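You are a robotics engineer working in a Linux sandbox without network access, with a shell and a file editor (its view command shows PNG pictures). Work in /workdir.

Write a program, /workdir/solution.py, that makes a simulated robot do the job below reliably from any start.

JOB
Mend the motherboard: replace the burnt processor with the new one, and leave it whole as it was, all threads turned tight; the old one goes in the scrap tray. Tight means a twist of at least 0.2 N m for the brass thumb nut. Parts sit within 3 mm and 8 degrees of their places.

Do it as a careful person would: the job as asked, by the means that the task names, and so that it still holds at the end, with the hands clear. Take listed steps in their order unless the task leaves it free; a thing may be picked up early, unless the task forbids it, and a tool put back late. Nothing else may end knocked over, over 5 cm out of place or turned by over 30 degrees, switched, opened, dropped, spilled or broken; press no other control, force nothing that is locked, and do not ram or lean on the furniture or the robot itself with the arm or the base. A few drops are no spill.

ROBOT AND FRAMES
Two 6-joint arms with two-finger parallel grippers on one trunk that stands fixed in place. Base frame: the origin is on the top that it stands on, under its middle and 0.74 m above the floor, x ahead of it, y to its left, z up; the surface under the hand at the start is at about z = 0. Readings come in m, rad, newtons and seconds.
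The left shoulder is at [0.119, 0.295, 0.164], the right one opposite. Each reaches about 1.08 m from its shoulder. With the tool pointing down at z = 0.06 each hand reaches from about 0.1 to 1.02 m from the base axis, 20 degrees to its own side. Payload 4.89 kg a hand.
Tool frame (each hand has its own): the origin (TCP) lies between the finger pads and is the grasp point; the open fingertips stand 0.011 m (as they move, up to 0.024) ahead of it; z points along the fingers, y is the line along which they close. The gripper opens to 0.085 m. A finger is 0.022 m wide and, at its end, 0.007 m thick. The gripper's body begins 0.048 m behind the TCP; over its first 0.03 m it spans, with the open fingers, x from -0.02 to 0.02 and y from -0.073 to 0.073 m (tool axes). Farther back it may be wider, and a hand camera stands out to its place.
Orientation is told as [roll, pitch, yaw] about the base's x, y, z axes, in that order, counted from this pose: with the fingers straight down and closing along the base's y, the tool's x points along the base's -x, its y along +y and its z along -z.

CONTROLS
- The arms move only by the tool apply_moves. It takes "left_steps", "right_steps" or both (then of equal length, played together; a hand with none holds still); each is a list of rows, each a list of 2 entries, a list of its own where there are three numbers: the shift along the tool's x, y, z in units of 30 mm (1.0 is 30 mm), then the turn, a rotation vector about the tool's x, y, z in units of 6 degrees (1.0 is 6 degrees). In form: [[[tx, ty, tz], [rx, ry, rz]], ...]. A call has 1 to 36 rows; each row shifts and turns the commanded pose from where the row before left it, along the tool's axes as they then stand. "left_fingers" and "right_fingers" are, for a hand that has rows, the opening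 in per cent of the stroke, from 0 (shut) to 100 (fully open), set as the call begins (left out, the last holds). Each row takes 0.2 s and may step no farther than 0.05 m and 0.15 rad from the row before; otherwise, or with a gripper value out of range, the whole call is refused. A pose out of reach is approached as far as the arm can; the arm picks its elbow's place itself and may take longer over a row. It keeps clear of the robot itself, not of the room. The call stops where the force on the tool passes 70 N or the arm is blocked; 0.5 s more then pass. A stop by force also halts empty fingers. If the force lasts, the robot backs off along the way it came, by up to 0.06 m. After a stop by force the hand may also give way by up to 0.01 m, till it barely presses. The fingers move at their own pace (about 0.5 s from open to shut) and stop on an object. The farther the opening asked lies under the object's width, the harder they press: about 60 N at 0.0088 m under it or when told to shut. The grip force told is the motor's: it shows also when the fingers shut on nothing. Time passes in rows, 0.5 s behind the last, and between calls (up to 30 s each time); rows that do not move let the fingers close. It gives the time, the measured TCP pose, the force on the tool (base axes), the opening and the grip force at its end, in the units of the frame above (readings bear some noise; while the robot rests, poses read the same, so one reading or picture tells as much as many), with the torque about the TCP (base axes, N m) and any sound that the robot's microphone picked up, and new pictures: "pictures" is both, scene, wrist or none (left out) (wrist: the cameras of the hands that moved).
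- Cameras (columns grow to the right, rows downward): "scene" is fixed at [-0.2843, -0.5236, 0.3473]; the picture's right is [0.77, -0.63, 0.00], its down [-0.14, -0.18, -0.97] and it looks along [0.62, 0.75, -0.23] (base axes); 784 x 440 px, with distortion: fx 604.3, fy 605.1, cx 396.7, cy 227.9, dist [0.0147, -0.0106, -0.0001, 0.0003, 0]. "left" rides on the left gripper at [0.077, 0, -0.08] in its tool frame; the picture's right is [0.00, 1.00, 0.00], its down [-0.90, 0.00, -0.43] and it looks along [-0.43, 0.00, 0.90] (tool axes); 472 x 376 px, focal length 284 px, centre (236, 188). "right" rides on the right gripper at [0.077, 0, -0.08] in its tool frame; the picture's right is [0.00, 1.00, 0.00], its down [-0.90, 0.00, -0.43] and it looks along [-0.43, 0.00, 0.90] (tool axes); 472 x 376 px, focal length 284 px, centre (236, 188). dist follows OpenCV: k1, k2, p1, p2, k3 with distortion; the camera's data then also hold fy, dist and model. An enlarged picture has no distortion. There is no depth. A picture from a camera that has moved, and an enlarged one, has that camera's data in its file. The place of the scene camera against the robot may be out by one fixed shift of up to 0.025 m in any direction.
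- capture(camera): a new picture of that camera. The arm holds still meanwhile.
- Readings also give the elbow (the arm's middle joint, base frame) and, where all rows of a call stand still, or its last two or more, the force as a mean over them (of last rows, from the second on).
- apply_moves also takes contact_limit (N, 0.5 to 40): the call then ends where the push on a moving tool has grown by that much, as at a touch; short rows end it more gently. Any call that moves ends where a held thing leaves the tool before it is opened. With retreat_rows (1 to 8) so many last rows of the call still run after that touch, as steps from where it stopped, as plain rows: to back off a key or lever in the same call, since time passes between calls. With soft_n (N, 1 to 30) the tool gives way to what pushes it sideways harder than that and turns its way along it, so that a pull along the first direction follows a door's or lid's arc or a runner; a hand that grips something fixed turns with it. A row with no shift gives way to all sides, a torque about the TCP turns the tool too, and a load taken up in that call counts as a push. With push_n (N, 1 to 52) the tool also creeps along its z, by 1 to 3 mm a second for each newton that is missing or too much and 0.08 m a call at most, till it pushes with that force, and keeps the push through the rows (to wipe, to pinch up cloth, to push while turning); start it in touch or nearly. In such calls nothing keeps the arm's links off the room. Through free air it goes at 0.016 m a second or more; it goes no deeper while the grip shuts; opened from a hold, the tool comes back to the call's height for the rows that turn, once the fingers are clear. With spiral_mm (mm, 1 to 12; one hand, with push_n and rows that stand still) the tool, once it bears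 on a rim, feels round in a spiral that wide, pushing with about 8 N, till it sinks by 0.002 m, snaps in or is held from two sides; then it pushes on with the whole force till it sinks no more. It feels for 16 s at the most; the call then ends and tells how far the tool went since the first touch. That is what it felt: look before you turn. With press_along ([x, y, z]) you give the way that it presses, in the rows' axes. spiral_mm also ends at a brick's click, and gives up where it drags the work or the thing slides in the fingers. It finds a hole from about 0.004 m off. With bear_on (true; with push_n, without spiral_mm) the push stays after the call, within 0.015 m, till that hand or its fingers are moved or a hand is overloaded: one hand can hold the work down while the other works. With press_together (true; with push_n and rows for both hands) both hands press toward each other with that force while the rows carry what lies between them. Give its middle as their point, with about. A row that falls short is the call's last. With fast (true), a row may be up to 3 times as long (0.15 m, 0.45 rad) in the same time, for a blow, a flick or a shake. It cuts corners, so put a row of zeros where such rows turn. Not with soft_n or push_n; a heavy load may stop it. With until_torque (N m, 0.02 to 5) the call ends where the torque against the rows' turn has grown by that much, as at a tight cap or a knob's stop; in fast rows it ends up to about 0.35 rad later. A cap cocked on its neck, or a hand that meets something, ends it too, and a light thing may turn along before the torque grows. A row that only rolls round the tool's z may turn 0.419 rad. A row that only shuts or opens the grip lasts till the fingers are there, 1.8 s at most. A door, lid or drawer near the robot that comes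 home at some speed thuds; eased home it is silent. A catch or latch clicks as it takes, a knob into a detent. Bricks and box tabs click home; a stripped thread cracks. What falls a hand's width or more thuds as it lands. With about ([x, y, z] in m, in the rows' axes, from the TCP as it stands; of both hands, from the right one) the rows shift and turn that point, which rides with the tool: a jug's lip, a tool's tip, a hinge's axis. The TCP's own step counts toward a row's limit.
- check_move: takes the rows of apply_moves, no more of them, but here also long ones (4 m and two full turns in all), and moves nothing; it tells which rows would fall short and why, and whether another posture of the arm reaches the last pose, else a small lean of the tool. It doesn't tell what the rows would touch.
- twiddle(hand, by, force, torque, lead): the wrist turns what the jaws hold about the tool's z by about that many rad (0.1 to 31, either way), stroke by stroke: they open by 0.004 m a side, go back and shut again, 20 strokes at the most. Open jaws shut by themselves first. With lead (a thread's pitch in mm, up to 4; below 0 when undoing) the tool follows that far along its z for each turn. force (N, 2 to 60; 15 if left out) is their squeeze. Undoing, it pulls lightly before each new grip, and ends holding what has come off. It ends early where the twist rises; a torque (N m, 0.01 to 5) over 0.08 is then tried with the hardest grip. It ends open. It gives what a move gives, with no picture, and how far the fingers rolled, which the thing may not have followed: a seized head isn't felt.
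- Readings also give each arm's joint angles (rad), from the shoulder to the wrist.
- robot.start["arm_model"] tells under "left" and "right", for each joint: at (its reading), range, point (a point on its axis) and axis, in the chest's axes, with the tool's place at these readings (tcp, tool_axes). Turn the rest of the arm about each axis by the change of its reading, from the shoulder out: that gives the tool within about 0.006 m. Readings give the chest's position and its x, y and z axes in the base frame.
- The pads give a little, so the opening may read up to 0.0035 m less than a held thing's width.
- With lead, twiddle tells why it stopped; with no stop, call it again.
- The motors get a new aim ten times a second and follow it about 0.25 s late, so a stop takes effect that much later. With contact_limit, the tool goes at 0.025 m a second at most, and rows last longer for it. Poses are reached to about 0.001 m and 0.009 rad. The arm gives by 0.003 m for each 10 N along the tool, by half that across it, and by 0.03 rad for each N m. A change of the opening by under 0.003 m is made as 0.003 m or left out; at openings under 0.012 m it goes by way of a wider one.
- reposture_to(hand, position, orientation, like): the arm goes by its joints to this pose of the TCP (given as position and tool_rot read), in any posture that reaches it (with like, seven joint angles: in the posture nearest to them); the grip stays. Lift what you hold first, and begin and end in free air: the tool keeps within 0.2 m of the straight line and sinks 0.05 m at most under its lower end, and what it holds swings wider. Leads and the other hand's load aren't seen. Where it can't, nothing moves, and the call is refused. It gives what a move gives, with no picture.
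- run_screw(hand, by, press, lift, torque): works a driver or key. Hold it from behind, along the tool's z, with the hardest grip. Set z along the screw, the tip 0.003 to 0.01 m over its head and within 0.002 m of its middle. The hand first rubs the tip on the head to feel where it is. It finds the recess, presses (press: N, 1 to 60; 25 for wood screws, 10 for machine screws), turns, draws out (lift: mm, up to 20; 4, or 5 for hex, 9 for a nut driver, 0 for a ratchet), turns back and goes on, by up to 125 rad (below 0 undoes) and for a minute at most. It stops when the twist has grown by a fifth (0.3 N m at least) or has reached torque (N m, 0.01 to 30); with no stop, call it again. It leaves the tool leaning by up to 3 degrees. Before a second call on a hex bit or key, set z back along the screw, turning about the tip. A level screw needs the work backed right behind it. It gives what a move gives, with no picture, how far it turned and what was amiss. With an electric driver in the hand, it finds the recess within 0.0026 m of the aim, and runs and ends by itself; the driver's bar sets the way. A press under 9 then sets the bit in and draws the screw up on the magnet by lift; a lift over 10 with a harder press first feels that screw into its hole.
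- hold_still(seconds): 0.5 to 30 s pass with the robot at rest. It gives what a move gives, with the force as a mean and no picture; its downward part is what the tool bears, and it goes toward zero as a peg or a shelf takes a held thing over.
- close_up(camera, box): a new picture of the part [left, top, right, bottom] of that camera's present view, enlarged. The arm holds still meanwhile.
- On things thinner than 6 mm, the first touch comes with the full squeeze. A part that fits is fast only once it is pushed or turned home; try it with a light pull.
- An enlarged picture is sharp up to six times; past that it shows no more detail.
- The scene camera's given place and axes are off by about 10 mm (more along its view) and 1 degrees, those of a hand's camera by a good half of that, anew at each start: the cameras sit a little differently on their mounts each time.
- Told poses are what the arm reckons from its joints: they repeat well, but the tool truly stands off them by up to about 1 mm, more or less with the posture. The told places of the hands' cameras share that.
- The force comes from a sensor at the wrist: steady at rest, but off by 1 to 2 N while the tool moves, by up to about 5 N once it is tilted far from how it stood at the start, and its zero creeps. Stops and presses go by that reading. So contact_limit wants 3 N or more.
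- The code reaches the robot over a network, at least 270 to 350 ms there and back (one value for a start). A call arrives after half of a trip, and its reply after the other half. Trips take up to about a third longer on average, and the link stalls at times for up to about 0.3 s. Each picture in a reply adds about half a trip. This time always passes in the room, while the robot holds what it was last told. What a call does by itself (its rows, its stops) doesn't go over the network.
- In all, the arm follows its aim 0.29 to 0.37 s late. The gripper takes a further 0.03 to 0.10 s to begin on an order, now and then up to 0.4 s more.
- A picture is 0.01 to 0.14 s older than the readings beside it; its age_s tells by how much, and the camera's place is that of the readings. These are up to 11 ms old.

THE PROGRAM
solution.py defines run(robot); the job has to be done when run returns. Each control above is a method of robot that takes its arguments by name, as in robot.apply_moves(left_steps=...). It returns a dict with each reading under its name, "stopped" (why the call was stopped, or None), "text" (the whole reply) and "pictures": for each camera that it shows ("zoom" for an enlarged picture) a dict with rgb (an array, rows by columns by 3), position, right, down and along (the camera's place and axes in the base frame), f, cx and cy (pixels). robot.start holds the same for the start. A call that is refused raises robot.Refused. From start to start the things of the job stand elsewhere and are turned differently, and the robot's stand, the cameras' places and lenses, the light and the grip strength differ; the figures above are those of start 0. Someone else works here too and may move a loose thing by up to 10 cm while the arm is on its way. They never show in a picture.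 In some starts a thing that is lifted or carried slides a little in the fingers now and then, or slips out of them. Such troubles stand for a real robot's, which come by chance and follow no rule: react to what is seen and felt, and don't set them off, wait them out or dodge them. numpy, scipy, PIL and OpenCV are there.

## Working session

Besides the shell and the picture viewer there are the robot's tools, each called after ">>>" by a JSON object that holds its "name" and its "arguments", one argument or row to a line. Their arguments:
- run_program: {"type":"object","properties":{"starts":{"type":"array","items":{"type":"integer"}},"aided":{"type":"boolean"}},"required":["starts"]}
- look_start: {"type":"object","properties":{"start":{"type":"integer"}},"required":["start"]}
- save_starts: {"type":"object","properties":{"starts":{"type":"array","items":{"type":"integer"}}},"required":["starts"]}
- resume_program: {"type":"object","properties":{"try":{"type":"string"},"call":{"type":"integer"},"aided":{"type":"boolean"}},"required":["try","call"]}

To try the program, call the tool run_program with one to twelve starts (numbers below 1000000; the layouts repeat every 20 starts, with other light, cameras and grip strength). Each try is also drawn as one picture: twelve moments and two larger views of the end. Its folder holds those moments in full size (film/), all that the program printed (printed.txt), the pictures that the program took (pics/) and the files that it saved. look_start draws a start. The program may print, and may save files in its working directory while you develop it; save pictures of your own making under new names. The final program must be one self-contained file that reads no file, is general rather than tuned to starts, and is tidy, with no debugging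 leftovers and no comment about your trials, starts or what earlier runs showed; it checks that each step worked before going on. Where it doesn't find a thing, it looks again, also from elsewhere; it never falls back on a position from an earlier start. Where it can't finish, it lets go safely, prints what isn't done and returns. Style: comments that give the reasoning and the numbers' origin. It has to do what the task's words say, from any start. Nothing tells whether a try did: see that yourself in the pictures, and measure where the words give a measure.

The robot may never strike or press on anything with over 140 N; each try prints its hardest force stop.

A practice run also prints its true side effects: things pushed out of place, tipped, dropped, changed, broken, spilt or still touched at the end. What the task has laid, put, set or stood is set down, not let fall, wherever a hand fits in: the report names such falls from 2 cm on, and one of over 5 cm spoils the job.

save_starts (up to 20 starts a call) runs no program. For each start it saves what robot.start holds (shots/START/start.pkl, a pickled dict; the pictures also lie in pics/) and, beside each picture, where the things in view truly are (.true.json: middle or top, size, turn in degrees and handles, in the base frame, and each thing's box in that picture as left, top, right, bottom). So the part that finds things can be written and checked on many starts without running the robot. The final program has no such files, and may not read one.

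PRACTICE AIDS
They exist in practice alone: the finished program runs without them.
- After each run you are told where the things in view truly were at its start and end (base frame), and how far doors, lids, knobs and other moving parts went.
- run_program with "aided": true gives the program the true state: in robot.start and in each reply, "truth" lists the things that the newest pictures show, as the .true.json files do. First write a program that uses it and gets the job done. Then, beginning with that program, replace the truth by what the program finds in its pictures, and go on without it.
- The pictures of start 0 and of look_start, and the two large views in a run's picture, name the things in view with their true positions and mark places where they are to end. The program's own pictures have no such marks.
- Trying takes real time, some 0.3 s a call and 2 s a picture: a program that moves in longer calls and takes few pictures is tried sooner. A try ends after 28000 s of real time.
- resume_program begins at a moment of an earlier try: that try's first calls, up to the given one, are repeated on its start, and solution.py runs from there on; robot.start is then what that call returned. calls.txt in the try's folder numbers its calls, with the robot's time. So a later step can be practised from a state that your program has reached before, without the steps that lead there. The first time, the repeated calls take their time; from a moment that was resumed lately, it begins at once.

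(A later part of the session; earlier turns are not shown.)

```bash
cd /workdir && cat dev/build.sh dev/hook.py dev/lib.py dev/flip.py dev/ed.py dev/show.py dev/lg.sh dev/raw.sh dev/an.py; ls runs; ls dev
```

```text
#!/bin/bash
# build.sh [final | extra dev file]
cd /workdir; cat src/[a-z]_*.py > solution.py; [ "$1" = final ] || cat dev/hook.py $1 >> solution.py; python3 -c "import ast;ast.parse(open('solution.py').read())" && wc -l solution.py; python3 -m pyflakes solution.py 2>/dev/null | head


# ======== development hook
import time as _time, traceback as _tb, builtins as _b
np.set_printoptions(precision=2, suppress=True, linewidth=200)
_log = open('log.txt', 'w'); _J = {}
def _say(*a):
    _log.write('%6.1f ' % _J.get('clock', 0) + ' '.join(map(str, a)) + '\n'); _log.flush()
def print(*a): _say('PRINT', *a); _b.print(int(_J.get('clock', 0)), *[str(x)[:110] for x in a])
def _six(T): return '%s%s' % (np.round(T[:3, 3] * 1e3, 1), np.round(rotation_vector(T) / DEG, 1))
class _Robot:
    def __init__(s, r): s.r = r; s.start = r.start; s.Refused = r.Refused; s.n = 0
    def __getattr__(s, name):
        def call(**kw):
            rep = getattr(s.r, name)(**kw); s.n += 1
            if name == 'check_move':
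                if 'every row' not in rep['text']: _say('   check:', rep['text'][:130].replace('\n', ' '))
                return rep
            _J['clock'] = rep.get('clock', _J.get('clock', 0))
            if rep.get('pictures'): _J['truth'] = rep.get('truth'); _J['pic'] = s.n
            if 'right_position' not in rep:
                _say('   #%d' % s.n, name, kw.get('box', ''), '')
                return rep
            extra = [l for l in rep['text'].split('\n') if not l.startswith(('clock', 'left_', 'right_', 'chest', 'head pan')) and 'joints allow' not in l]
            opts = {k: (round(v, 1) if isinstance(v, float) else v) for k, v in kw.items() if 'steps' not in k and k not in ('camera', 'hand')}
            _say('   #%d' % s.n, name[:5], len(kw.get('right_steps', [])) or '', opts or '', np.array(rep['right_position']) * 1e3, np.round(np.degrees(rep['right_tool_rot']), 1), 'F', rep['right_wrist_force'], 'Mz', rep['right_moment'][2], 'gap %.1f' % (rep['right_finger_gap'] * 1e3), rep['right_grasp_force'], '>> ' + ' / '.join(extra)[:400] if extra else '')
            return rep
        return call
def _truth(name):
    key = {'burnt processor': 'burnt', 'new processor': 'new', 'scrap tray': 'tray'}.get(name, name.split()[-1])
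    return ' '.join('%s y%s t%s' % (np.round(np.array(t['centre']) * 1e3).astype(int), t['yaw'], t.get('tilt')) for t in (_J.get('truth') or []) if key in t['name'] and 'centre' in t)
_find = find
def find(views, shape, guess, *a, **k):
    t = _time.process_time(); fit = _find(views, shape, guess, *a, **k)
    _say('      find pic', _J.get('pic'), _six(fit.frame), 'col %.2f met %.2f t %.1f' % (fit.colour, fit.met, _time.process_time() - t))
    return fit
def _wrap(name):
    f = getattr(Job, name)
    def g(self, *a, **k):
        th = a[0] if a and isinstance(a[0], Thing) else None
        if name not in ('check_grip', 'note_grip', 'see', 'nut_height'): _say(name.upper(), th.name if th else '')
        before = getattr(th, 'grip', None)
        r = f(self, *a, **k)
        if name == 'see': _say('  SIGHT', th.name, r, _six(th.frame), 'T', _truth(th.name))
        if name == 'note_grip' and r: _say('  GRIP', th.name, _six(self.hand.tool @ th.grip), 'in tool', np.round(th.grip[:3, 3] * 1e3, 1), 'T', _truth(th.name))
        if name == 'check_grip': _say('  HELD', th.name, None if r is None else 'change ' + _six(inv(before) @ th.grip) + ' middle ' + _six(r @ shift(*th.shape.middle)), 'T', _truth(th.name))
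        if name == 'nut_height': _say('  NUT', r and round(r * 1e3, 2), 'T', _truth(th.name))
        if name == 'free_place': _say('  PLACE', _six(r))
        if name == 'calibrate': _say('  CAL', _six(self.eye.mount_error), _six(self.board.frame)); np.savez('cal.npz', e=self.eye.mount_error, b=self.board.frame, c=self.eye.bench_chroma)
        if name == 'survey': cv2.imwrite('map.png', np.dstack([self.bench.bare.reshape(self.bench.form) * 255, np.clip(self.bench.clearance.reshape(self.bench.form) * 1000, 0, 255), (self.bench.clearance.reshape(self.bench.form) == 0) * 255]).astype(np.uint8))
        return r
    setattr(Job, name, g)
for _n in _WRAPPED if '_WRAPPED' in dir() else 'survey calibrate see locate pick note_grip check_grip set_down free_place take_off unscrew scrap offer push_home put_on nut_height set_right screw_on twist_tight tighten withdraw'.split():
    if hasattr(Job, _n): _wrap(_n)
import pickle as _pk, os as _os
def _start_number(robot):
    for k in range(20):
        if np.allclose(_pk.load(open('/workdir/shots/%d/start.pkl' % k, 'rb'))['right_position'], robot.start['right_position'], atol=1e-3): return k
_run = run
def run(robot):
    try:
        _say(_os.getcwd(), _start_number(robot)); _J['start'] = _start_number(robot)
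        (_dev if '_dev' in globals() else _run)(_Robot(robot))
    except Exception: _say(_tb.format_exc()); _b.print(_tb.format_exc()[-600:])
import sys, glob, json, pickle, time
exec(''.join(open('/workdir/src/'+f).read() for f in ('a_geometry.py','b_shapes.py','c_vision.py')))
np.set_printoptions(precision=4,suppress=True,linewidth=170)
MOUNT=pose(np.array([[0,1,0],[-0.9026,0,-0.4305],[-0.4305,0,0.9026]]).T,[0.077,0,-0.08])
def load(path,fix=np.eye(4),gap=.085,bench=(-.22,-.14)):
    c=json.load(open(path.replace('.png','.json'))); c['rgb']=cv2.imread(path)[...,::-1]
    v=View(c,np.eye(4),gap,fix,np.array(bench)); v.tool=v.told@inv(MOUNT); v.raw=c['rgb']; v.name=path; return v
def draw(v,items,sc=1.0,text=''):
    im=cv2.resize(np.clip(255*(np.asarray(v.raw)[...,::-1]/255.)**.7,0,255).astype(np.uint8),None,fx=sc,fy=sc,interpolation=cv2.INTER_CUBIC)
    for shape,T in items:
        for u in v.outline(shape,T)[1]: cv2.circle(im,tuple(np.round(((u+.5)*sc-.5)*16).astype(int)),14,(0,255,255),-1,cv2.LINE_AA,4)
    cv2.putText(im,text,(3,13),0,.45,(255,255,255)); return im
def mont(ims,cols,out='/workdir/pics/m.png'):
    H=max(i.shape[0] for i in ims);W=max(i.shape[1] for i in ims)
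    M=np.zeros(((len(ims)+cols-1)//cols*H,cols*W,3),np.uint8)
    for k,i in enumerate(ims): M[k//cols*H:k//cols*H+i.shape[0],k%cols*W:k%cols*W+i.shape[1]]=i
    cv2.imwrite(out,M)
def six(T): return '%s %s'%(np.round(T[:3,3]*1e3,2),np.round(rotation_vector(T)/DEG,2))
import re
def pic(run,n):
    """the picture of call n in the log of a run, as a View with that run's calibration"""
    d=glob.glob('/workdir/runs/%s*/'%run)[0]; calls=[]; gap=.085
    for l in open(d+'log.txt'):
        m=re.search(r' gap ([\d.]+)',l)
        if m: gap=float(m[1])/1e3
        m=re.search(r'#(\d+) (capture|close_up)',l)
        if m: calls.append((int(m[1]),gap))
    files=sorted((f for f in glob.glob(d+'pics/*.png') if '/000_' not in f),key=lambda f:int(f.split('/')[-1].split('_')[0]))
    k=[c[0] for c in calls].index(n); cal=np.load(d+'cal.npz')
    v=load(files[k],cal['e'],calls[k][1],cal['c']); v.board=cal['b']
    try: v.truth=json.load(open(files[k].replace('.png','.true.json')))
    except Exception: v.truth=None
    return v
def _photo(job, part, tag):
    c = apply(part.frame, part.shape.middle)
    _say('PHOTO', part.name, tag, _six(part.frame), 'from pic', job.robot.n)
    for hover in job.hovers(c, 0.25): job.travel(hover, 0.085); job.eye.wide(); break
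    job.views_round(c, part.shape.radius + 0.015)
    _say('PHOTO END', job.robot.n, 'T', _truth(part.name))
    t = [t for t in _J['truth'] if part.name.split()[-1 if 'proc' not in part.name else 0] in t['name'] and 'centre' in t]
    t = min(t, key=lambda t: np.linalg.norm(np.array(t['centre']) - c))
    return t
def _flip(job, part, downs, tag):
    job.set_right(part, downs); part.lost = False
    return _photo(job, part, tag)
def _dev(robot):
    k = _J['start']
    if k not in (4, 6, 9): return _run(robot)
    job = Job(robot); job.survey(); hand = job.hand
    def attempt(f):
        try: f()
        except (Trouble, Dropped) as e: _say('PRINT dev', repr(e)); hand.load = None; hand.rise(.2)
    if k == 4:
        job.take_off(job.fan)
        attempt(lambda: (_flip(job, job.fan, [(X, 1), (-X, 1)], 'side'), _flip(job, job.fan, [(Z, 1)], 'upside down')))
        job.take_off(job.nuts[0]); n = job.nuts[0]
        attempt(lambda: (_flip(job, n, [(d, r) for d, r in n.shape.downs if r == 1], 'side'), setattr(n.shape, 'tipping', .5), _flip(job, n, [(Z, 0)], 'upside down')))
    if k == 9:
        job.locate(job.new); g = job.usual_grasp(job.new, job.new.frame).tool
        attempt(lambda: _flip(job, job.new, [(Z, 0)], 'topple'))
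        c = apply(job.new.frame, job.new.shape.middle); job.views_round(c * [1, 1, 0], 0.05)
        job.travel(job.raised(g), 0.052); job.eye.close(job.pad.shape, job.pad.frame, 0.005); hand.move(shift(z=-.005) @ g, step=0.01, contact_limit=5); hand.set_gap(0.034); _say('PRINT pedestal', hand.gap, hand.force); hand.release(0.052); hand.rise(.1)
    if k == 6:
        for p in (job.fan, *job.nuts, job.bar, job.sink): job.take_off(p)
        job.pick(job.old); job.set_down(job.old, job.free_place(job.old)); job.sight(job.old, job.old.frame)
        g = job.usual_grasp(job.old, job.old.seat).tool
        job.travel(job.raised(g), 0.052); job.eye.close(job.sink.shape, job.old.seat, 0.01); hand.move(shift(z=.005) @ g); hand.move(shift(z=-.005) @ g, step=0.003, contact_limit=5); hand.set_gap(0.030); _say('PRINT socket', hand.gap, hand.force, hand.tool[:3, 3] - g[:3, 3]); hand.release(0.052); hand.rise(.14)
        attempt(lambda: (_flip(job, job.sink, [(X, 1), (-X, 1)], 'side x'), _flip(job, job.sink, [(Z, 1)], 'upside down'), _flip(job, job.sink, [(Y, 1), (-Y, 1)], 'side y')))
        attempt(lambda: (_photo(job, job.bar, 'upright'), _flip(job, job.bar, [(Y, 1), (-Y, 1)], 'end'), _flip(job, job.bar, [(Z, 1)], 'upside down')))
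    job.withdraw()
def edit(p):
    global s,path
    path='/workdir/'+p; s=open(path).read()
def rep(a,b,n=1):
    global s
    assert s.count(a)==n,(a,s.count(a)); s=s.replace(a,b)
def between(a,b,new):
    global s
    i=s.index(a); j=s.index(b,i); s=s[:i]+new+s[j:]
def save(): open(path,'w').write(s)
exec(open('/workdir/dev/lib.py').read())
# show.py cols scale run:n ...
ims=[]
for a in sys.argv[3:]:
    r,n=a.split(':'); v=pic(r,int(n)); im=draw(v,[],1,'')
    k=float(sys.argv[2])*472/im.shape[1]; im=cv2.resize(im,None,fx=k,fy=k,interpolation=cv2.INTER_AREA if k<1 else cv2.INTER_CUBIC); cv2.putText(im,a,(3,13),0,.45,(255,255,255)); ims.append(im)
mont(ims,int(sys.argv[1]))
#!/bin/bash
# lg.sh rundir [from to]: the log without single calls
f=$(ls -d /workdir/runs/$1*/ | head -1); grep -v '^ *[0-9.]* *#\|find pic\|check:' $f/log.txt | awk -v a=${2:-0} -v b=${3:-99999} '($1+0>=a && $1+0<=b)' | sed 's/  */ /g; s/\[ /[/g' | cut -c1-${W:-190}
#!/bin/bash
f=$(ls -d /workdir/runs/$1*/ | head -1); awk -v a=${2:-0} -v b=${3:-99999} '($1+0>=a && $1+0<=b)' $f/log.txt | sed "s/  */ /g; s/\[ /[/g; s/'right_fingers'/f/; s/apply //" | cut -c1-${W:-200}
#!/usr/bin/env python3
"""an.py RUNPREFIX: the odd lines of each log"""
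import sys,glob,re,numpy as np
num=r'-?\d+\.?\d*'
for d in sorted(glob.glob('/workdir/runs/%s*/'%sys.argv[1])):
    print('==',d.split('/')[-2]); n=0
    for l in open(d+'log.txt'):
        l=re.sub(r' +',' ',l.rstrip()).replace('[ ','[').replace("'right_fingers'",'f')
        odd=False
        if 'PRINT' in l or 'Traceback' in l or 'Error' in l: odd=True
        if 'SIGHT' in l and 'False' in l: odd=True
        if ' HELD ' in l:
            if 'None' in l.split(' T ')[0]: odd=True
            else:
                v=list(map(float,re.findall(num,l.split('change')[1].split('middle')[0])))
                odd=max(map(abs,v[:3]))>1.2 or max(map(abs,v[3:]))>1.5
        if 'heard' in l and 'pop' not in l and 'click' not in l: odd=True
        if 'stopped' in l and 'push on' not in l and 'torque' not in l and 'contact' not in l: odd=True
        m=re.search(r'F \[(%s), (%s), (%s)\]'%(num,num,num),l)
        if m and np.linalg.norm(list(map(float,m.groups())))>20 and 'push_n' not in l: odd=True
        if odd:
            n+=1
            if n<=int(sys.argv[2] if len(sys.argv)>2 else 8): print(l[:230])
002_start1
003_start2
004_start4
005_start4
006_start4
007_start4
008_start4
009_start4
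010_start4
011_start17
012_start0
012_start10
012_start12
012_start16
012_start17
012_start2
012_start4
012_start5
012_start7
012_start9
013_start4
014_start4
015_start0
015_start1
015_start2
015_start3
015_start5
015_start6
015_start7
015_start8
016_start0
016_start10
016_start2
016_start3
016_start4
016_start5
016_start6
016_start9
an.py
base.py
build.sh
bundle0.py
cal0.pkl
cal1.pkl
cal2.pkl
e1.py
e10.py
e2.py
e3.py
e4.py
e5.py
e6.py
e7.py
e8.py
e9.py
ed.py
fitboard.py
flip.py
hook.py
lg.sh
lib.py
mock.py
mont.py
raw.sh
rect.py
room.py
show.py
show.sh
t1.py
t2.py
t3.py
t4.py
t5.py
t6.py
t7.py
t8.py
vis0.py
```

```bash
cd /workdir && python3 dev/an.py 016 14 | cut -c1-220
```

```text
== 016_start0
 470.7 #256 apply 24 [193.9 61.5 121.9] [0. -0.1 60.9] F [0.0, 0.2, 0.6] Mz 0.0 gap 29.9 0.0 >> stopped in row 8 (right hand): the held thing left the tool; the commanded pose is now the measured one
 470.7 PRINT The burnt processor has slipped out of the fingers.
 478.8 SIGHT burnt processor False [193.8 61.3 98.6][0.4 0.2 -29.2] T [206 93 24] y41.0 t8
 478.8 PRINT The burnt processor is not where it was; looking for it.
 487.4 SIGHT burnt processor False [193.8 61.3 98.6][0.4 0.2 -29.2] T [206 93 24] y41.0 t8
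 566.9 SIGHT burnt processor False [193.8 61.3 98.6][0.4 0.2 -29.2] T [206 93 24] y41.0 t8
 618.2 PRINT Stopped: cannot find the burnt processor. Not done: the burnt processor laid in the scrap tray; the new processor put on; the heat sink put on; the clamp bar put on; the first thumb nut screwed on; the secon
== 016_start10
 98.7 HELD fan change [-0. 0.6 -7.1][1.3 -0.1 -0.1] middle [380.4 -179.6 19.6][1.1 -0.1 -0. ] T [380 -180 20] y-90.0 t1
 471.2 HELD new processor None T [165 50 63] y-90.0 t30
 481.8 HELD new processor change [0.1 16.1 14.1][19.8 -0.1 -1.1] middle [480.3 -274.5 27.9][19.8 -0.2 -1. ] T [480 -290 32] y-90.0 t30
 485.8 #275 apply 2 [480.6 -299.7 24.9] [0.1 19.7 90.8] F [-2.5, 11.0, 28.0] Mz 0.03 gap 39.6 56.4
 487.1 #276 apply 2 [480.8 -300.1 24.7] [0.1 19.7 91.2] F [-3.7, 16.3, 41.0] Mz 0.06 gap 39.6 56.4
 488.4 #277 apply 2 [480.8 -300. 24.7] [0.1 20.2 91. ] F [-1.8, 19.4, 53.8] Mz 0.11 gap 39.6 55.2
 560.8 HELD heat sink change [0.2 -0. -2.6][0. 0. 0.1] middle [165.6 50.9 44.9][0.1 -0. 0. ] T [165 51 45] y-90.0 t0
1036.1 #569 apply 8 {'push_n': 25} [165.2 50.5 89.5] [0.1 -0.3 90. ] F [-1.7, -4.7, 22.1] Mz -0.02 gap 54.7 49.1 >> heard: snap
1042.2 PRINT The motherboard is mended.
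== 016_start2
 220.5 HELD first thumb nut change [0.1 4.3 -2.1][2.9 0.1 0. ] middle [269.9 104. 17.1][2.9 0.2 0. ] T [165 0 73] y-90.0 t0 [270 101 20] y45.0 t0
 413.0 #219 apply 24 [187.2 158. 64.8] [0. 0.1 90.3] F [0.1, 0.5, 0.0] Mz -0.01 gap 40.6 0.2 >> stopped in row 17 (right hand): the held thing left the tool; the commanded pose is now the measured one
 413.0 PRINT The heat sink has slipped out of the fingers.
 417.2 SIGHT heat sink False [187.3 157.3 31.4][-0.1 0. 0.2] T [190 109 13] y-91.0 t0
 417.2 PRINT The heat sink is not where it was; looking for it.
 452.0 #251 apply 2 [201.4 280.9 44.6] [0.3 -0.1 88.5] F [0.7, -5.4, 28.2] Mz 0.11 gap 50.3 40.2
 453.4 #252 apply 2 [201. 281.1 42.4] [-0.2 -0.4 88.5] F [3.8, -1.8, 33.3] Mz 0.02 gap 50.7 42.5
 454.8 #253 apply 2 [200.9 281. 40.4] [0.1 -0.7 88.5] F [4.1, 1.5, 34.8] Mz -0.05 gap 51.5 42.5
 598.7 HELD new processor change [0.2 0.8 -1.8][3.7 -0.1 -0.1] middle [230.7 -190.6 41.3][3.3 2.6 94.2] T [230 -190 42] y4.0 t4
 622.0 PRINT Stopped: cannot reach the new processor. Not done: the new processor put on; the heat sink put on; the clamp bar put on; the first thumb nut screwed on; the second thumb nut screwed on; the thumb nuts turned
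== 016_start3
 521.5 #287 apply 36 [259.9 -200.4 51. ] [0.2 0.5 90.3] F [-0.1, -0.3, -0.6] Mz 0.0 gap 30.1 0.0 >> stopped in row 22 (right hand): the held thing left the tool; the commanded pose is now the measured one
 521.5 PRINT The new processor has slipped out of the fingers.
 525.4 SIGHT new processor False [260.1 -201.1 27.8][-0.1 -0.1 0.1] T [283 -179 7] y-91.0 t0
 525.4 PRINT The new processor is not where it was; looking for it.
 538.1 PRINT Stopped: cannot reach the new processor. Not done: the new processor put on; the heat sink put on; the clamp bar put on; the first thumb nut screwed on; the second thumb nut screwed on; the thumb nuts turned
== 016_start4
 150.5 PRINT dev Trouble('cannot reach the fan')
 284.7 HELD first thumb nut None T [165 100 73] y-90.0 t0 [350 -211 23] y-125.0 t90
== 016_start5
 486.0 HELD burnt processor change [-0.2 1.6 -1.1][0.1 -0.1 -0.4] middle [252.8 -319.6 21.8][-9.3 9.2 -90.3] T [252 -319 23] y180.0 t12
 605.1 HELD heat sink change [0.2 1. -4.5][1.4 -0. 0.1] middle [165.7 -49.4 58.2][1.5 0.1 0.1] T [165 -50 58] y-90.0 t0
 899.4 HELD second thumb nut change [0.2 2.1 -1.9][2.2 -0.1 -0. ] middle [165.6 2.4 77.1][2.1 -0.1 -0.1] T [165 0 79] y23.0 t0 [165 -100 73] y-134.0 t0
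1157.0 #679 apply 8 {'push_n': 25} [165.2 -49.2 90.3] [-0.2 -0.1 89.7] F [-3.5, -5.7, 25.5] Mz 0.01 gap 55.1 43.9 >> heard: snap
1163.3 PRINT The motherboard is mended.
== 016_start6
 481.1 HELD burnt processor change [-0.5 1.9 -1.3][-0.1 -0. -0.1] middle [328.7 -497.2 12.8][0. -0.2 -0.2] T [329 -498 14] y-90.0 t0
 511.0 PRINT socket 0.0381 [2.1 -1.1 3.3] [-0. -0. -0.]
 586.3 HELD heat sink None T [470 -380 26] y136.0 t180
 623.5 Traceback (most recent call last):
ValueError: min() iterable argument is empty
== 016_start9
 105.6 #50 apply 26 [314.7 -42.3 55.3] [0.3 44.3 41.1] F [-1.9, -0.1, 0.6] Mz 0.13 gap 40.0 36.0 >> the right wrist leant on something, up to 27 N / stops so far: 1 / stopped in row 21 (right hand): the arm was blocked; 
 105.6 HELD new processor change [0.1 12.2 -14. ][-24.1 0.2 -0.2] middle [298.7 -56.1 33. ][-91.6 42.1 -36.2] T [307 -49 48] y-139.0 t74
 172.5 PRINT pedestal 0.0345 [0.2 -0.3 0.6]
```

```bash
cd /workdir && python3 dev/an.py 015 8 | cut -c1-220; ls runs/016_start0; cat runs/016_start0/printed.txt | tail -20
```

```text
== 015_start0
 8.9 #5 capture ['stopped', 'text', 'taken', 'truth', 'pictures']
 98.3 HELD fan change [0.1 0.4 -5.4][0.5 -0.1 -0.3] middle [380.8 -89.2 58.6][0.2 -0.1 0.6] T [381 -89 61] y-90.0 t0
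 212.5 HELD first thumb nut change [-0.3 1.3 -5.5][1.7 -0. -0. ] middle [490.4 -78.1 50.3][1.6 -0.1 0.2] T [165 200 73] y-90.0 t0 [490 -79 53] y77.0 t0
 477.4 HELD burnt processor change [-0.1 2.2 -1.6][0.1 0. 0.2] middle [248.6 -121.3 55.5][-0.2 0. 90.7] T [250 -121 59] y1.0 t0
 502.4 SIGHT burnt processor False [250.7 -120.4 3.7][0. 0. 90.2] T [252 -120 7] y0.0 t0
 505.1 SIGHT burnt processor False [250.7 -120.4 3.7][0. 0. 90.2] T [252 -120 7] y0.0 t0
 505.1 PRINT The burnt processor is not where it was; looking for it.
 517.9 SIGHT burnt processor False [250.7 -120.4 3.7][0. 0. 90.2] T [252 -120 7] y0.0 t0
== 015_start1
 8.5 #5 capture ['stopped', 'text', 'taken', 'truth', 'pictures']
 473.2 SIGHT burnt processor False [250.2 -220.2 3.8][0. 0. 89.9] T [250 -220 7] y-1.0 t0
 476.1 SIGHT burnt processor False [250.2 -220.2 3.8][0. 0. 89.9] T [250 -220 7] y-1.0 t0
 476.1 PRINT The burnt processor is not where it was; looking for it.
 488.8 SIGHT burnt processor False [250.2 -220.2 3.8][0. 0. 89.9] T [250 -220 7] y-1.0 t0
 616.2 PRINT Stopped: cannot find the burnt processor. Not done: the burnt processor laid in the scrap tray; the new processor put on; the heat sink put on; the clamp bar put on; the first thumb nut screwed on; the secon
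== 015_start2
 9.8 #5 capture ['stopped', 'text', 'taken', 'truth', 'pictures']
 339.5 #162 apply 9 [169.9 178.6 78.9] [-0.3 0.3 89.9] F [-0.2, 0.3, -0.1] Mz -0.03 gap 20.7 0.0 >> heard: thud / stopped in row 8 (right hand): the held thing left the tool; the commanded pose is now the measured one
 339.5 PRINT The second thumb nut has slipped out of the fingers.
 345.0 SIGHT second thumb nut False [170.2 178.9 0. ][0. 0. 0.] T [119 115 13] y121.0 t150 [251 120 8] y56.0 t0
 345.0 PRINT The second thumb nut is not where it was; looking for it.
 352.0 SIGHT second thumb nut False [170.2 178.9 0. ][0. 0. 0.] T [119 115 13] y121.0 t150 [251 120 8] y56.0 t0
 446.5 PRINT Stopped: cannot find the second thumb nut. Not done: the second thumb nut taken off; the clamp bar taken off; the heat sink taken off; the burnt processor laid in the scrap tray; the new processor put on; th
== 015_start3
 9.2 #5 capture ['stopped', 'text', 'taken', 'truth', 'pictures']
 691.8 #403 apply 11 [232.4 88.6 138.4] [0. -0.2 90.4] F [-0.6, -0.1, 0.3] Mz 0.01 gap 20.8 0.0 >> stopped in row 7 (right hand): the held thing left the tool; the commanded pose is now the measured one
 691.8 PRINT The first thumb nut has slipped out of the fingers.
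 695.2 SIGHT first thumb nut False [232.6 88.6 0. ][0. 0. 0.] T [340 -371 8] y71.0 t0 [373 37 13] y-18.0 t90
 695.2 PRINT The first thumb nut is not where it was; looking for it.
 755.4 SIGHT first thumb nut False [232.6 88.6 0. ][0. 0. 0.] T [340 -371 8] y71.0 t0 [373 37 13] y-18.0 t90
 772.9 PRINT Stopped: cannot find the first thumb nut. Not done: the first thumb nut screwed on; the second thumb nut screwed on; the thumb nuts turned tight; the fan pushed on.
== 015_start5
 8.8 #5 capture ['stopped', 'text', 'taken', 'truth', 'pictures']
 465.6 #272 apply 16 [279.3 -307.8 125.6] [0.1 5.6 47.3] F [0.3, 0.8, 0.1] Mz 0.03 gap 33.5 0.0 >> stopped in row 7 (right hand): the held thing left the tool; the commanded pose is now the measured one
 465.6 PRINT The burnt processor has slipped out of the fingers.
 473.6 SIGHT burnt processor False [277.8 -309.7 0. ][0. 0. 0.] T [269 -461 3] y107.0 t180
 473.6 PRINT The burnt processor is not where it was; looking for it.
 574.4 PRINT Stopped: cannot find the burnt processor. Not done: the burnt processor laid in the scrap tray; the new processor put on; the heat sink put on; the clamp bar put on; the first thumb nut screwed on; the secon
== 015_start6
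 8.4 #5 capture ['stopped', 'text', 'taken', 'truth', 'pictures']
 477.3 HELD burnt processor change [-0.4 1.3 -1.2][-0.2 -0.1 0.4] middle [251.3 -219.8 55.7][0.1 0.1 -89.7] T [250 -220 57] y-179.0 t0
 671.7 HELD first thumb nut change [-0.4 0.5 -1.3][1.1 0.2 0. ] middle [164.9 0.8 77.9][1.2 0.1 -0.1] T [340 -380 8] y71.0 t0 [165 0 79] y61.0 t0
1074.5 #558 apply 8 {'push_n': 40} [165.1 50. 90.9] [-0.1 -0.1 90.4] F [-5.9, -10.1, 39.8] Mz -0.04 gap 55.3 44.9 >> heard: snap
1084.3 PRINT The motherboard is mended.
== 015_start7
 9.3 #5 capture ['stopped', 'text', 'taken', 'truth', 'pictures']
1212.2 #654 apply 8 {'push_n': 25} [165.2 -49.7 90.6] [0.2 -0.1 89.9] F [-3.8, -5.8, 22.9] Mz 0.01 gap 54.8 39.4 >> heard: snap
1222.0 PRINT The motherboard is mended.
== 015_start8
 9.0 #5 capture ['stopped', 'text', 'taken', 'truth', 'pictures']
 531.7 HELD new processor change [0.2 1.6 0.7][5.8 0. -0.2] middle [165.5 51.4 28.8][5.9 0.2 -0.2] T [165 50 29] y-89.0 t0
 613.3 #352 apply 2 {'push_n': 6, 'spiral_mm': 3} [166. 49.5 64.8] [0.8 -0.2 90.2] F [-0.9, -0.2, 0.3] Mz 0.01 gap 49.9 33.8 >> the right tool went since the first touch: [-0.0026, -0.0009, -0.0074] / stopped in row 2 (r
 631.0 #363 apply 2 {'push_n': 6, 'spiral_mm': 3} [165. 49.7 64.8] [0.3 -0.2 89.5] F [-0.5, -0.7, 0.4] Mz 0.03 gap 49.9 33.7 >> the right tool went since the first touch: [-0.0022, 0.0001, -0.0067] / stopped in row 2 (ri
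 648.8 #374 apply 2 {'push_n': 6, 'spiral_mm': 3} [165.7 49.6 64.7] [0.5 0. 90.2] F [-1.3, -1.6, 0.2] Mz 0.02 gap 49.9 33.7 >> the right tool went since the first touch: [-0.0024, 0.0, -0.0074] / stopped in row 2 (right 
 667.3 #385 apply 2 {'push_n': 6, 'spiral_mm': 3} [165.5 50.2 64.7] [0.4 0. 89.9] F [-0.5, -0.7, 0.7] Mz 0.03 gap 49.9 34.1 >> the right tool went since the first touch: [-0.0032, -0.0004, -0.0076] / stopped in row 2 (ri
 937.8 #544 apply 2 {'push_n': 6, 'spiral_mm': 3} [165. 99.8 98.6] [-0.3 0.6 89.9] F [-1.4, 0.5, 0.4] Mz 0.02 gap 25.2 28.9 >> the right tool went since the first touch: [0.0, 0.0, -0.0001] / stopped in row 2 (right hand
1181.4 #648 apply 8 {'push_n': 25} [165.2 50.6 91. ] [0. -0.4 90. ] F [-3.6, -7.3, 24.1] Mz 0.02 gap 54.7 43.7 >> heard: snap
cal.npz
calls.txt
film
film.png
log.txt
map.png
pics
printed.txt
solution.py
470 The burnt processor has slipped out of the fingers.
478 The burnt processor is not where it was; looking for it.
618 Stopped: cannot find the burnt processor. Not done: the burnt processor laid in the scrap tray; the new proces
```

```bash
cd /workdir && dev/lg.sh 016_start2 380 640
```

```text
 388.6 SIGHT clamp bar True [360.3 229.5 0.2][0.1 -0. -0.3] T [360 230 5] y-90.0 t0
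 388.6 TAKE_OFF heat sink
 388.6 PICK heat sink
 388.6 LOCATE heat sink
 393.4 SIGHT heat sink True [164.9 -50.5 31.5][0.1 0. 0.1] T [165 -50 45] y-90.0 t0
 401.4 GRIP heat sink [165.4 -50.8 31.7][0.1 0. 0.2] in tool [0.7 -0.1 33.4] T [165 -50 44] y-90.0 t0
 404.1 FREE_PLACE heat sink
 404.1 PLACE [200. 280. 0.][0. 0. 0.2]
 404.1 SET_DOWN heat sink
 413.0 PRINT The heat sink has slipped out of the fingers.
 414.6 PICK heat sink
 414.6 LOCATE heat sink
 417.2 SIGHT heat sink False [187.3 157.3 31.4][-0.1 0. 0.2] T [190 109 13] y-91.0 t0
 417.2 PRINT The heat sink is not where it was; looking for it.
 428.4 SIGHT heat sink True [186.7 109.1 0.1][0.1 0. -1.2] T [190 109 13] y-91.0 t0
 436.7 GRIP heat sink [186.4 109.3 0.3][0. 0. -1.1] in tool [-0.7 -0.1 34.1] T [186 110 13] y-91.0 t0
 439.2 FREE_PLACE heat sink
 439.2 PLACE [200. 280. 0.][0. 0. -1.1]
 439.2 SET_DOWN heat sink
 447.7 HELD heat sink change [-0.2 -0.4 0. ][0.1 0.1 -0. ] middle [200. 279.7 25.5][0.1 0.1 -1.1] T [200 280 25] y-91.0 t0
 461.9 SIGHT heat sink True [204.5 282.8 -0. ][-0. 0. -1.4] T [201 282 19] y-91.0 t16
 461.9 SCRAP 
 461.9 LOCATE scrap tray
 468.3 SIGHT scrap tray True [237.8 -237.6 -0. ][0.1 0. 80.3] T [238 -237 13] y80.0 t0
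 468.3 PICK burnt processor
 468.3 LOCATE burnt processor
 472.1 SIGHT burnt processor True [164.8 -50.9 26. ][-0. 0. 0.] T [165 -50 29] y-90.0 t0
 480.3 GRIP burnt processor [164.6 -50.5 25.8][-0.1 -0. -0. ] in tool [-0.7 -0.1 23.1] T [165 -50 29] y-90.0 t0
 490.0 SIGHT scrap tray True [237.7 -237. -0.2][0.1 0. 80.3] T [238 -237 13] y80.0 t0
 490.0 SET_DOWN burnt processor
 492.2 HELD burnt processor change [-0.1 1. -1. ][0.9 0. 0. ] middle [237.3 -236.8 18. ][1.2 0.5 80.3] T [239 -237 20] y-10.0 t0
 504.3 LOCATE scrap tray
 510.3 SIGHT scrap tray True [237.9 -237.5 -0.2][0.2 -0. 80.3] T [238 -237 13] y80.0 t0
 515.1 SIGHT burnt processor True [238.7 -237.6 4. ][0. -0. -9.6] T [239 -237 7] y-9.0 t0
 515.1 PUT_ON new processor
 515.1 PICK new processor
 515.1 LOCATE new processor
 521.2 SIGHT new processor True [28.7 -203.5 15.7][-0.1 -0.2 31. ] T [29 -203 19] y-59.0 t0
 535.9 GRIP new processor [29.2 -204. 15.5][0.1 0. 31.2] in tool [-1.4 -0.2 22.8] T [29 -203 19] y-59.0 t0
 538.4 OFFER new processor
 543.0 HELD new processor change [0. 0.2 -0.2][-0.1 -0. 0. ] middle [164.2 -50.1 44.8][0. 0.1 0.3] T [165 -49 45] y-90.0 t0
 552.1 HELD new processor change [0.3 0. 0. ][-0.5 0.1 0.1] middle [165.4 -50.2 31. ][-0.4 -0.1 -0. ] T [166 -49 31] y-90.0 t0
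 555.0 HELD new processor change [-0.1 -0.2 -0.2][0.2 0.1 -0.1] middle [164.8 -50.3 46.8][0.3 -0. -0.1] T [165 -49 47] y-90.0 t0
 564.2 HELD new processor change [-0.5 0.2 0.2][-0.2 0.1 -0. ] middle [164.1 -50.8 30.7][-0.4 -0.1 -0.1] T [165 -50 31] y-90.0 t0
 567.2 HELD new processor change [0.5 -0. -0.5][0.9 -0.1 -0. ] middle [164.6 -50.5 47.2][0.4 -0.2 -0.2] T [165 -49 47] y-90.0 t0
 576.3 HELD new processor change [0.4 -0. 0.3][-0.8 0. -0. ] middle [164.9 -50.1 31.3][-0.9 0.3 -0.2] T [165 -49 32] y-90.0 t1
 579.3 HELD new processor change [-0.2 -0.4 0.1][0.1 -0. 0. ] middle [164.8 -50. 47.1][0. -0.2 -0.2] T [165 -49 47] y-90.0 t0
 588.3 HELD new processor change [-0.4 0.2 0.2][-0. 0.1 -0. ] middle [164.2 -50.1 31.2][-0.1 0.4 0.2] T [164 -49 31] y-90.0 t0
 591.3 FREE_PLACE new processor
 591.3 PLACE [340. -370. 0.][-0. -0. -135.3]
 591.3 SET_DOWN new processor
 598.7 HELD new processor change [0.2 0.8 -1.8][3.7 -0.1 -0.1] middle [230.7 -190.6 41.3][3.3 2.6 94.2] T [230 -190 42] y4.0 t4
 616.0 PICK new processor
 616.0 LOCATE new processor
 622.0 SIGHT new processor True [222.6 -206.6 -0.1][-0. 0. 120.9] T [222 -208 11] y30.0 t13
 622.0 SET_RIGHT new processor
 622.0 PRINT Stopped: cannot reach the new processor. Not done: the new processor put on; the heat sink put on; the clamp bar put on; the first thumb nut screwed on; the second thumb nut scr
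 622.0 WITHDRAW 
```

```bash
cd /workdir && dev/raw.sh 016_start2 400 418; echo; dev/raw.sh 016_start0 455 480; echo; dev/raw.sh 016_start3 505 540
```

```text
 400.0 #205 6 {'contact_limit': 5} [165.4 -50.1 64.9] [0. 0. 90.3] F [-0.1, 0.4, -0.1] Mz -0.02 gap 66.3 0.1 
 401.4 #206 1 {f: 47.1} [165.3 -50.1 65.1] [0. 0. 90.3] F [-1.2, 0.4, 1.0] Mz -0.04 gap 49.9 38.6 
 401.4 #207 close_up [125, 162, 310, 309] 
 401.4 find pic 207 [165.4 -50.8 31.7][0.1 0. 0.2] col 0.69 met 0.87 t 0.1
 401.4 GRIP heat sink [165.4 -50.8 31.7][0.1 0. 0.2] in tool [0.7 -0.1 33.4] T [165 -50 44] y-90.0 t0
 404.1 #208 5 [165.1 -50.3 82.9] [0. 0. 90.3] F [-0.1, 0.3, -1.3] Mz -0.04 gap 49.9 38.2 
 404.1 FREE_PLACE heat sink
 404.1 check: right hand would fall short: row 1, 2 (row 1: the arm would meet the other arm; short by 0.032 m and 0.0 rad; no clear posture rea
 404.1 check: right hand would fall short: row 3, 4 (row 3: the arm would meet the other arm; short by 0.005 m and 0.017 rad; no clear posture r
 404.1 check: right hand would fall short: row 3, 4 (row 3: the arm would meet the other arm; short by 0.042 m and 0.122 rad; another posture of
 404.1 check: right hand would fall short: row 5, 6 (row 5: the arm would meet the other arm; short by 0.01 m and 0.052 rad; no clear posture re
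 404.1 check: right hand would fall short: row 5, 6 (row 5: the arm would meet the other arm; short by 0.034 m and 0.192 rad; no clear posture r
 404.1 check: right hand would fall short: row 6, 7 (row 6: the arm would meet the other arm; short by 0.027 m and 0.209 rad; no clear posture r
 404.1 check: right hand would fall short: row 5, 6, 7 (row 5: the arm would meet the other arm; short by 0.017 m and 0.122 rad; no clear postur
 404.1 check: right hand would fall short: row 6, 7, 8, 9 (row 6: the arm would meet the other arm; short by 0.004 m and 0.035 rad; no clear pos
 404.1 PLACE [200. 280. 0.][0. 0. 0.2]
 404.1 SET_DOWN heat sink
 408.9 #218 3 [165. -50.3 112.2] [0. 0. 90.3] F [-0.3, 0.9, -1.2] Mz -0.03 gap 49.9 38.5 
 413.0 #219 24 [187.2 158. 64.8] [0. 0.1 90.3] F [0.1, 0.5, 0.0] Mz -0.01 gap 40.6 0.2 >> stopped in row 17 (right hand): the held thing left the tool; the commanded pose is now the measured one
 413.0 PRINT The heat sink has slipped out of the fingers.
 414.6 #220 3 [187.1 158.2 114.3] [0. 0. 90.3] F [0.2, 0.5, -0.4] Mz -0.02 gap 40.6 0.0 
 414.6 PICK heat sink
 414.6 LOCATE heat sink
 417.2 #222 2 {f: 100.0} [187.3 157.4 134.7] [0. 0. 90.3] F [0.0, 0.5, -1.1] Mz -0.03 gap 85.0 0.1 
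 417.2 #223 close_up [149, 116, 301, 236] 
 417.2 find pic 223 [168.7 177.6 31.4][-0. 0.1 -61.2] col 0.25 met 0.26 t 0.6
 417.2 SIGHT heat sink False [187.3 157.3 31.4][-0.1 0. 0.2] T [190 109 13] y-91.0 t0
 417.2 PRINT The heat sink is not where it was; looking for it.

 456.4 #245 11 {f: 100.0} [164.9 150.1 118.5] [0.1 0.1 90.1] F [0.2, -0.2, -0.2] Mz 0.0 gap 85.3 0.1 
 456.4 #246 close_up [174, 139, 291, 232] 
 456.4 find pic 246 [165.6 149.6 26. ][-0. 0. -0.1] col 1.00 met 0.75 t 0.4
 456.4 SIGHT burnt processor True [165.6 149.6 26. ][-0. 0. -0.1] T [165 150 29] y-90.0 t0
 459.0 #248 2 {f: 61.2} [166.5 149.8 85.3] [0.1 0. 90.1] F [-0.2, 0.2, 0.2] Mz 0.01 gap 51.8 0.1 
 460.3 #249 2 [164.8 149.4 73.8] [0.1 0. 89.6] F [0.0, 0.0, 0.6] Mz -0.01 gap 51.8 0.0 
 462.4 #250 6 {'contact_limit': 5} [166. 149.7 49. ] [-0.3 0.3 90.1] F [-0.1, 0.3, 0.4] Mz 0.02 gap 51.8 0.0 
 463.8 #251 1 {f: 35.3} [165.9 149.7 49.2] [-0.3 0.3 90.1] F [-1.2, 0.1, 0.9] Mz -0.01 gap 40.0 51.1 
 463.8 #252 close_up [169, 196, 298, 299] 
 463.8 find pic 252 [166. 149.4 25.9][-0. -0. 0.] col 0.70 met 0.67 t 0.1
 463.8 GRIP burnt processor [166. 149.4 25.9][-0. -0. 0.] in tool [0.2 0. 23.3] T [165 150 29] y-90.0 t0
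 466.3 #253 5 [165.8 149.4 65.8] [-0.3 0.3 90.1] F [0.0, 0.0, -0.1] Mz 0.0 gap 40.0 51.3 
 468.3 #255 4 [165.8 149.4 102.2] [-0.3 0.3 90.1] F [0.1, 0.0, -0.4] Mz -0.01 gap 40.0 51.8 
 470.7 #256 24 [193.9 61.5 121.9] [0. -0.1 60.9] F [0.0, 0.2, 0.6] Mz 0.0 gap 29.9 0.0 >> stopped in row 8 (right hand): the held thing left the tool; the commanded pose is now the measured one
 470.7 PRINT The burnt processor has slipped out of the fingers.
 472.2 #257 3 [193.8 61.1 171.9] [0. -0.1 60.9] F [0.0, 0.0, -0.1] Mz -0.01 gap 29.9 0.1 
 472.2 LOCATE scrap tray
 475.1 #259 8 {f: 100.0} [249.9 -120.7 150. ] [-0.1 0. 90. ] F [0.2, -0.6, 0.2] Mz -0.01 gap 85.0 0.1 
 475.1 #260 close_up [116, 62, 351, 249] 
 475.1 find pic 260 [250.4 -120.7 0.2][0.1 0.1 -90. ] col 1.00 met 0.89 t 0.2
 475.1 SIGHT scrap tray True [250.4 -120.7 0.2][0.1 0.1 -90. ] T [250 -120 13] y-90.0 t0
 475.1 PICK burnt processor
 475.1 LOCATE burnt processor
 478.8 #262 9 {f: 100.0} [193.9 61. 192.4] [0.2 -0.2 60.6] F [-0.1, -0.4, -0.3] Mz 0.0 gap 85.0 0.1 
 478.8 #263 close_up [175, 138, 292, 231] 
 478.8 find pic 263 [188.5 67.7 98.6][-0.2 0.5 137.1] col 0.16 met 0.40 t 0.4
 478.8 SIGHT burnt processor False [193.8 61.3 98.6][0.4 0.2 -29.2] T [206 93 24] y41.0 t8
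 478.8 PRINT The burnt processor is not where it was; looking for it.

 505.2 #278 3 [164.7 51.6 59.4] [0.2 0.1 90.4] F [-0.7, 0.0, -0.2] Mz 0.02 gap 40.0 40.2 
 506.6 #279 2 [164.9 52. 58.5] [0.2 0.8 90.4] F [-0.5, -0.5, -0.3] Mz 0.01 gap 40.0 39.7 
 508.0 #280 2 [165.1 52.1 59.5] [0.5 0.4 90.4] F [-0.6, -0.1, -0.5] Mz 0.01 gap 40.0 39.5 
 509.4 #281 2 [164.9 51.9 59.2] [0.2 0.1 90.4] F [-0.6, -0.4, -0.6] Mz 0.0 gap 40.0 40.2 
 511.6 #282 7 {'contact_limit': 5} [165. 51.4 51.2] [0.2 0.1 90.3] F [-0.7, -1.0, -0.2] Mz -0.01 gap 40.0 40.3 >> stopped in row 7 (right hand): the force on the tool changed by as much as was asked; 
 511.6 #283 close_up [167, 186, 300, 292] 
 511.6 find pic 283 [165.2 50.8 28. ][0.3 -0.1 0.2] col 0.74 met 0.78 t 0.3
 511.6 HELD new processor change [0.3 0.4 -0.1][0.1 -0.1 0.1] middle [165.2 50.8 31. ][0.3 -0.1 0.1] T [165 51 31] y-90.0 t0
 514.4 #284 5 [165.1 51.7 67.6] [0.2 0.1 90.4] F [-0.3, -0.1, -0.6] Mz 0.01 gap 40.0 39.6 
 514.4 FREE_PLACE new processor
 514.4 PLACE [460. -390. 0.][0. 0. 0.3]
 514.4 SET_DOWN new processor
 516.3 #286 3 [164.1 51.8 102. ] [0.2 0.1 90.4] F [-0.4, -0.1, -0.8] Mz -0.01 gap 40.0 39.5 
 521.5 #287 36 [259.9 -200.4 51. ] [0.2 0.5 90.3] F [-0.1, -0.3, -0.6] Mz 0.0 gap 30.1 0.0 >> stopped in row 22 (right hand): the held thing left the tool; the commanded pose is now the measured one
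 521.5 PRINT The new processor has slipped out of the fingers.
 523.0 #288 3 [259.6 -200.5 100.9] [0.1 0.6 90.3] F [0.1, -0.6, -0.6] Mz -0.02 gap 30.1 0.0 
 523.0 PICK new processor
 523.0 LOCATE new processor
 525.4 #290 2 {f: 100.0} [260.2 -201.4 120.7] [0.1 -0.2 90.3] F [-0.5, -0.2, -0.5] Mz 0.01 gap 85.3 0.0 
 525.4 #291 close_up [174, 131, 294, 226] 
 525.4 find pic 291 [272.3 -197.4 27.8][0. -0.2 106.1] col 0.52 met 0.15 t 0.5
 525.4 SIGHT new processor False [260.1 -201.1 27.8][-0.1 -0.1 0.1] T [283 -179 7] y-91.0 t0
 525.4 PRINT The new processor is not where it was; looking for it.
 528.3 #293 3 [260.1 -201.3 182.5] [0.1 -0.2 90.3] F [-0.1, -0.4, -0.5] Mz -0.01 gap 85.3 0.0 
 530.0 #294 4 [249.7 -199.3 249.9] [-0.2 0.2 89.8] F [-0.1, -0.6, -0.2] Mz -0.01 gap 85.3 0.1 
 530.0 #295 capture 
 538.1 #297 4 {f: 100.0} [283.5 -177.2 150. ] [-0.2 0.2 89.8] F [-0.3, -0.3, 0.0] Mz 0.02 gap 85.3 0.1 
 538.1 #298 close_up [185, 113, 286, 193] 
 538.1 find pic 298 [282.9 -177.5 0.1][0. -0. -1.7] col 0.96 met 0.80 t 0.4
 538.1 SIGHT new processor True [282.9 -177.5 0.1][0. -0. -1.7] T [283 -179 7] y-91.0 t0
 538.1 SET_RIGHT new processor
 538.1 PRINT Stopped: cannot reach the new processor. Not done: the new processor put on; the heat sink put on; the clamp bar put on; the first thumb nut screwed on; the second thumb nut screwed on; t
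 538.1 WITHDRAW 
```

```bash
cd /workdir && dev/lg.sh 016_start2 0 390 | grep 'PLACE \[\|SIGHT'; W=330 dev/raw.sh 016_start2 588 617
```

```text
 85.2 SIGHT fan True [164.8 -50.3 67.9][-0.1 0. 0.1] T [165 -50 83] y-90.0 t0
 96.1 PLACE [160. 120. 0.][0. 0. 44.9]
 114.8 SIGHT fan True [159.5 120.4 -0.1][-0.1 0. 45.1] T [160 121 15] y-45.0 t0
 214.0 PLACE [270. 100. 0.][0. 0. 0.]
 230.7 SIGHT first thumb nut True [270. 96.6 0. ][0. -0. 0.] T [165 0 73] y-90.0 t0 [270 97 8] y45.0 t0
 329.9 PLACE [250. 190. 0.][0. 0. 0.2]
 349.9 SIGHT second thumb nut True [250.5 189.8 0. ][0. 0. 0.2] T [251 190 8] y68.0 t0 [270 97 8] y45.0 t0
 353.8 SIGHT clamp bar True [164.8 -50.4 55.2][0.1 -0. -0.2] T [165 -50 60] y-90.0 t0
 365.4 PLACE [360. 230. 0.][0. 0. -0.4]
 388.6 SIGHT clamp bar True [360.3 229.5 0.2][0.1 -0. -0.3] T [360 230 5] y-90.0 t0
 588.3 #340 7 {'contact_limit': 5} [164.5 -42.8 50. ] [-0.2 -15.3 -89.9] F [-0.3, -0.8, -0.3] Mz 0.0 gap 40.2 38.5 >> stopped in row 6 (right hand): the force on the tool changed by as much as was asked; the commanded pose now lies on the row's line, as far along as the tool got
 588.3 #341 close_up [150, 182, 287, 291] 
 588.3 find pic 341 [164.2 -50.1 28.2][-0.1 0.4 0.2] col 0.76 met 0.82 t 0.3
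 588.3 HELD new processor change [-0.4 0.2 0.2][-0. 0.1 -0. ] middle [164.2 -50.1 31.2][-0.1 0.4 0.2] T [164 -49 31] y-90.0 t0
 591.3 #342 5 [164.8 -42.7 66.2] [0.4 -15.2 -90.5] F [-0.8, 0.8, -1.3] Mz 0.01 gap 40.2 38.3 
 591.3 FREE_PLACE new processor
 591.3 check: right hand would fall short: row 4 (row 4: the arm would meet the robot's body; short by 0.028 m and 0.0 rad; no clear posture rea
 591.3 check: right hand would fall short: row 5, 6 (row 5: the arm would meet the robot's body; short by 0.055 m and 0.227 rad; another posture
 591.3 check: right hand would fall short: row 5, 6, 7 (row 5: the arm would meet the robot's body; short by 0.058 m and 0.367 rad; no clear pos
 591.3 PLACE [340. -370. 0.][-0. -0. -135.3]
 591.3 SET_DOWN new processor
 594.2 #347 2 [164.5 -43.1 77.6] [0.3 -15.2 -90.5] F [0.2, 0.1, -1.2] Mz -0.03 gap 40.2 38.3 
 598.7 #348 35 [224. -191.2 61.9] [0.6 -15.2 4. ] F [-0.1, 1.0, -0.4] Mz -0.07 gap 40.2 38.0 >> right hand out of reach, approached as far as the arm can: row 17 (row 17: the arm would meet the robot's body; short by 0.011 m and 0.105 rad)
 598.7 #349 close_up [149, 182, 287, 291] 
 598.7 find pic 349 [230.5 -190.6 38.3][3.3 2.6 94.2] col 0.86 met 0.94 t 0.3
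 598.7 HELD new processor change [0.2 0.8 -1.8][3.7 -0.1 -0.1] middle [230.7 -190.6 41.3][3.3 2.6 94.2] T [230 -190 42] y4.0 t4
 600.8 #350 36 [223.9 -191.1 61.9] [0.6 -15.2 3.9] F [0.1, 1.0, -0.4] Mz -0.05 gap 40.2 38.0 >> right hand out of reach, approached as far as the arm can: row 1 (row 1: the arm would meet the robot's body; short by 0.005 m and 0.052 rad)
 602.0 #351 18 [223.9 -191.1 61.9] [0.6 -15.2 3.9] F [0.2, 1.1, -0.5] Mz -0.07 gap 40.2 38.5 >> right hand out of reach, approached as far as the arm can: row 1 (row 1: the arm would meet the robot's body; short by 0.013 m and 0.14 rad)
 603.3 #352 18 [223.9 -191.1 61.9] [0.6 -15.2 3.9] F [0.1, 1.0, -0.3] Mz -0.06 gap 40.2 38.5 >> right hand out of reach, approached as far as the arm can: row 1 (row 1: the arm would meet the robot's body; short by 0.013 m and 0.14 rad)
 604.5 #353 18 [223.9 -191.1 61.9] [0.6 -15.2 3.9] F [0.2, 1.0, -0.4] Mz -0.07 gap 40.2 38.3 >> right hand out of reach, approached as far as the arm can: row 1 (row 1: the arm would meet the robot's body; short by 0.013 m and 0.14 rad)
 612.7 #354 36 {'contact_limit': 5} [224. -192.4 61.8] [0.6 -15.2 4.4] F [0.3, 0.9, -0.8] Mz -0.04 gap 40.2 38.3 
 614.1 #355 1 {f: 61.4} [224. -192.5 61.7] [0.6 -15.2 4.4] F [0.2, 0.6, -0.3] Mz -0.03 gap 52.6 0.1 
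 616.0 #356 4 [223.8 -192.5 86.8] [0.6 -15.2 4.4] F [0.4, 0.8, -0.5] Mz -0.04 gap 52.6 0.1 
 616.0 PICK new processor
 616.0 LOCATE new processor
```

```bash
cd /workdir && dev/raw.sh 016_start6 495 512 | grep close_up; grep -n "close_up" runs/016_start6/log.txt | awk '$2>495 && $2<512' | head; dev/raw.sh 016_start2 440 462 | grep close_up
```

```text
 495.0 #247 close_up [176, 133, 304, 235] 
 504.8 #251 close_up [165, 134, 316, 254] 
317: 504.8    #251 close_up [165, 134, 316, 254] 
 447.7 #249 close_up [126, 164, 308, 309] 
 461.9 #259 close_up [149, 116, 300, 236] 
```

```bash
cd /workdir && python3 dev/show.py 2 1.7 016_start6:251 016_start2:249 016_start2:259 016_start2:341
```

```text
(no output)
```

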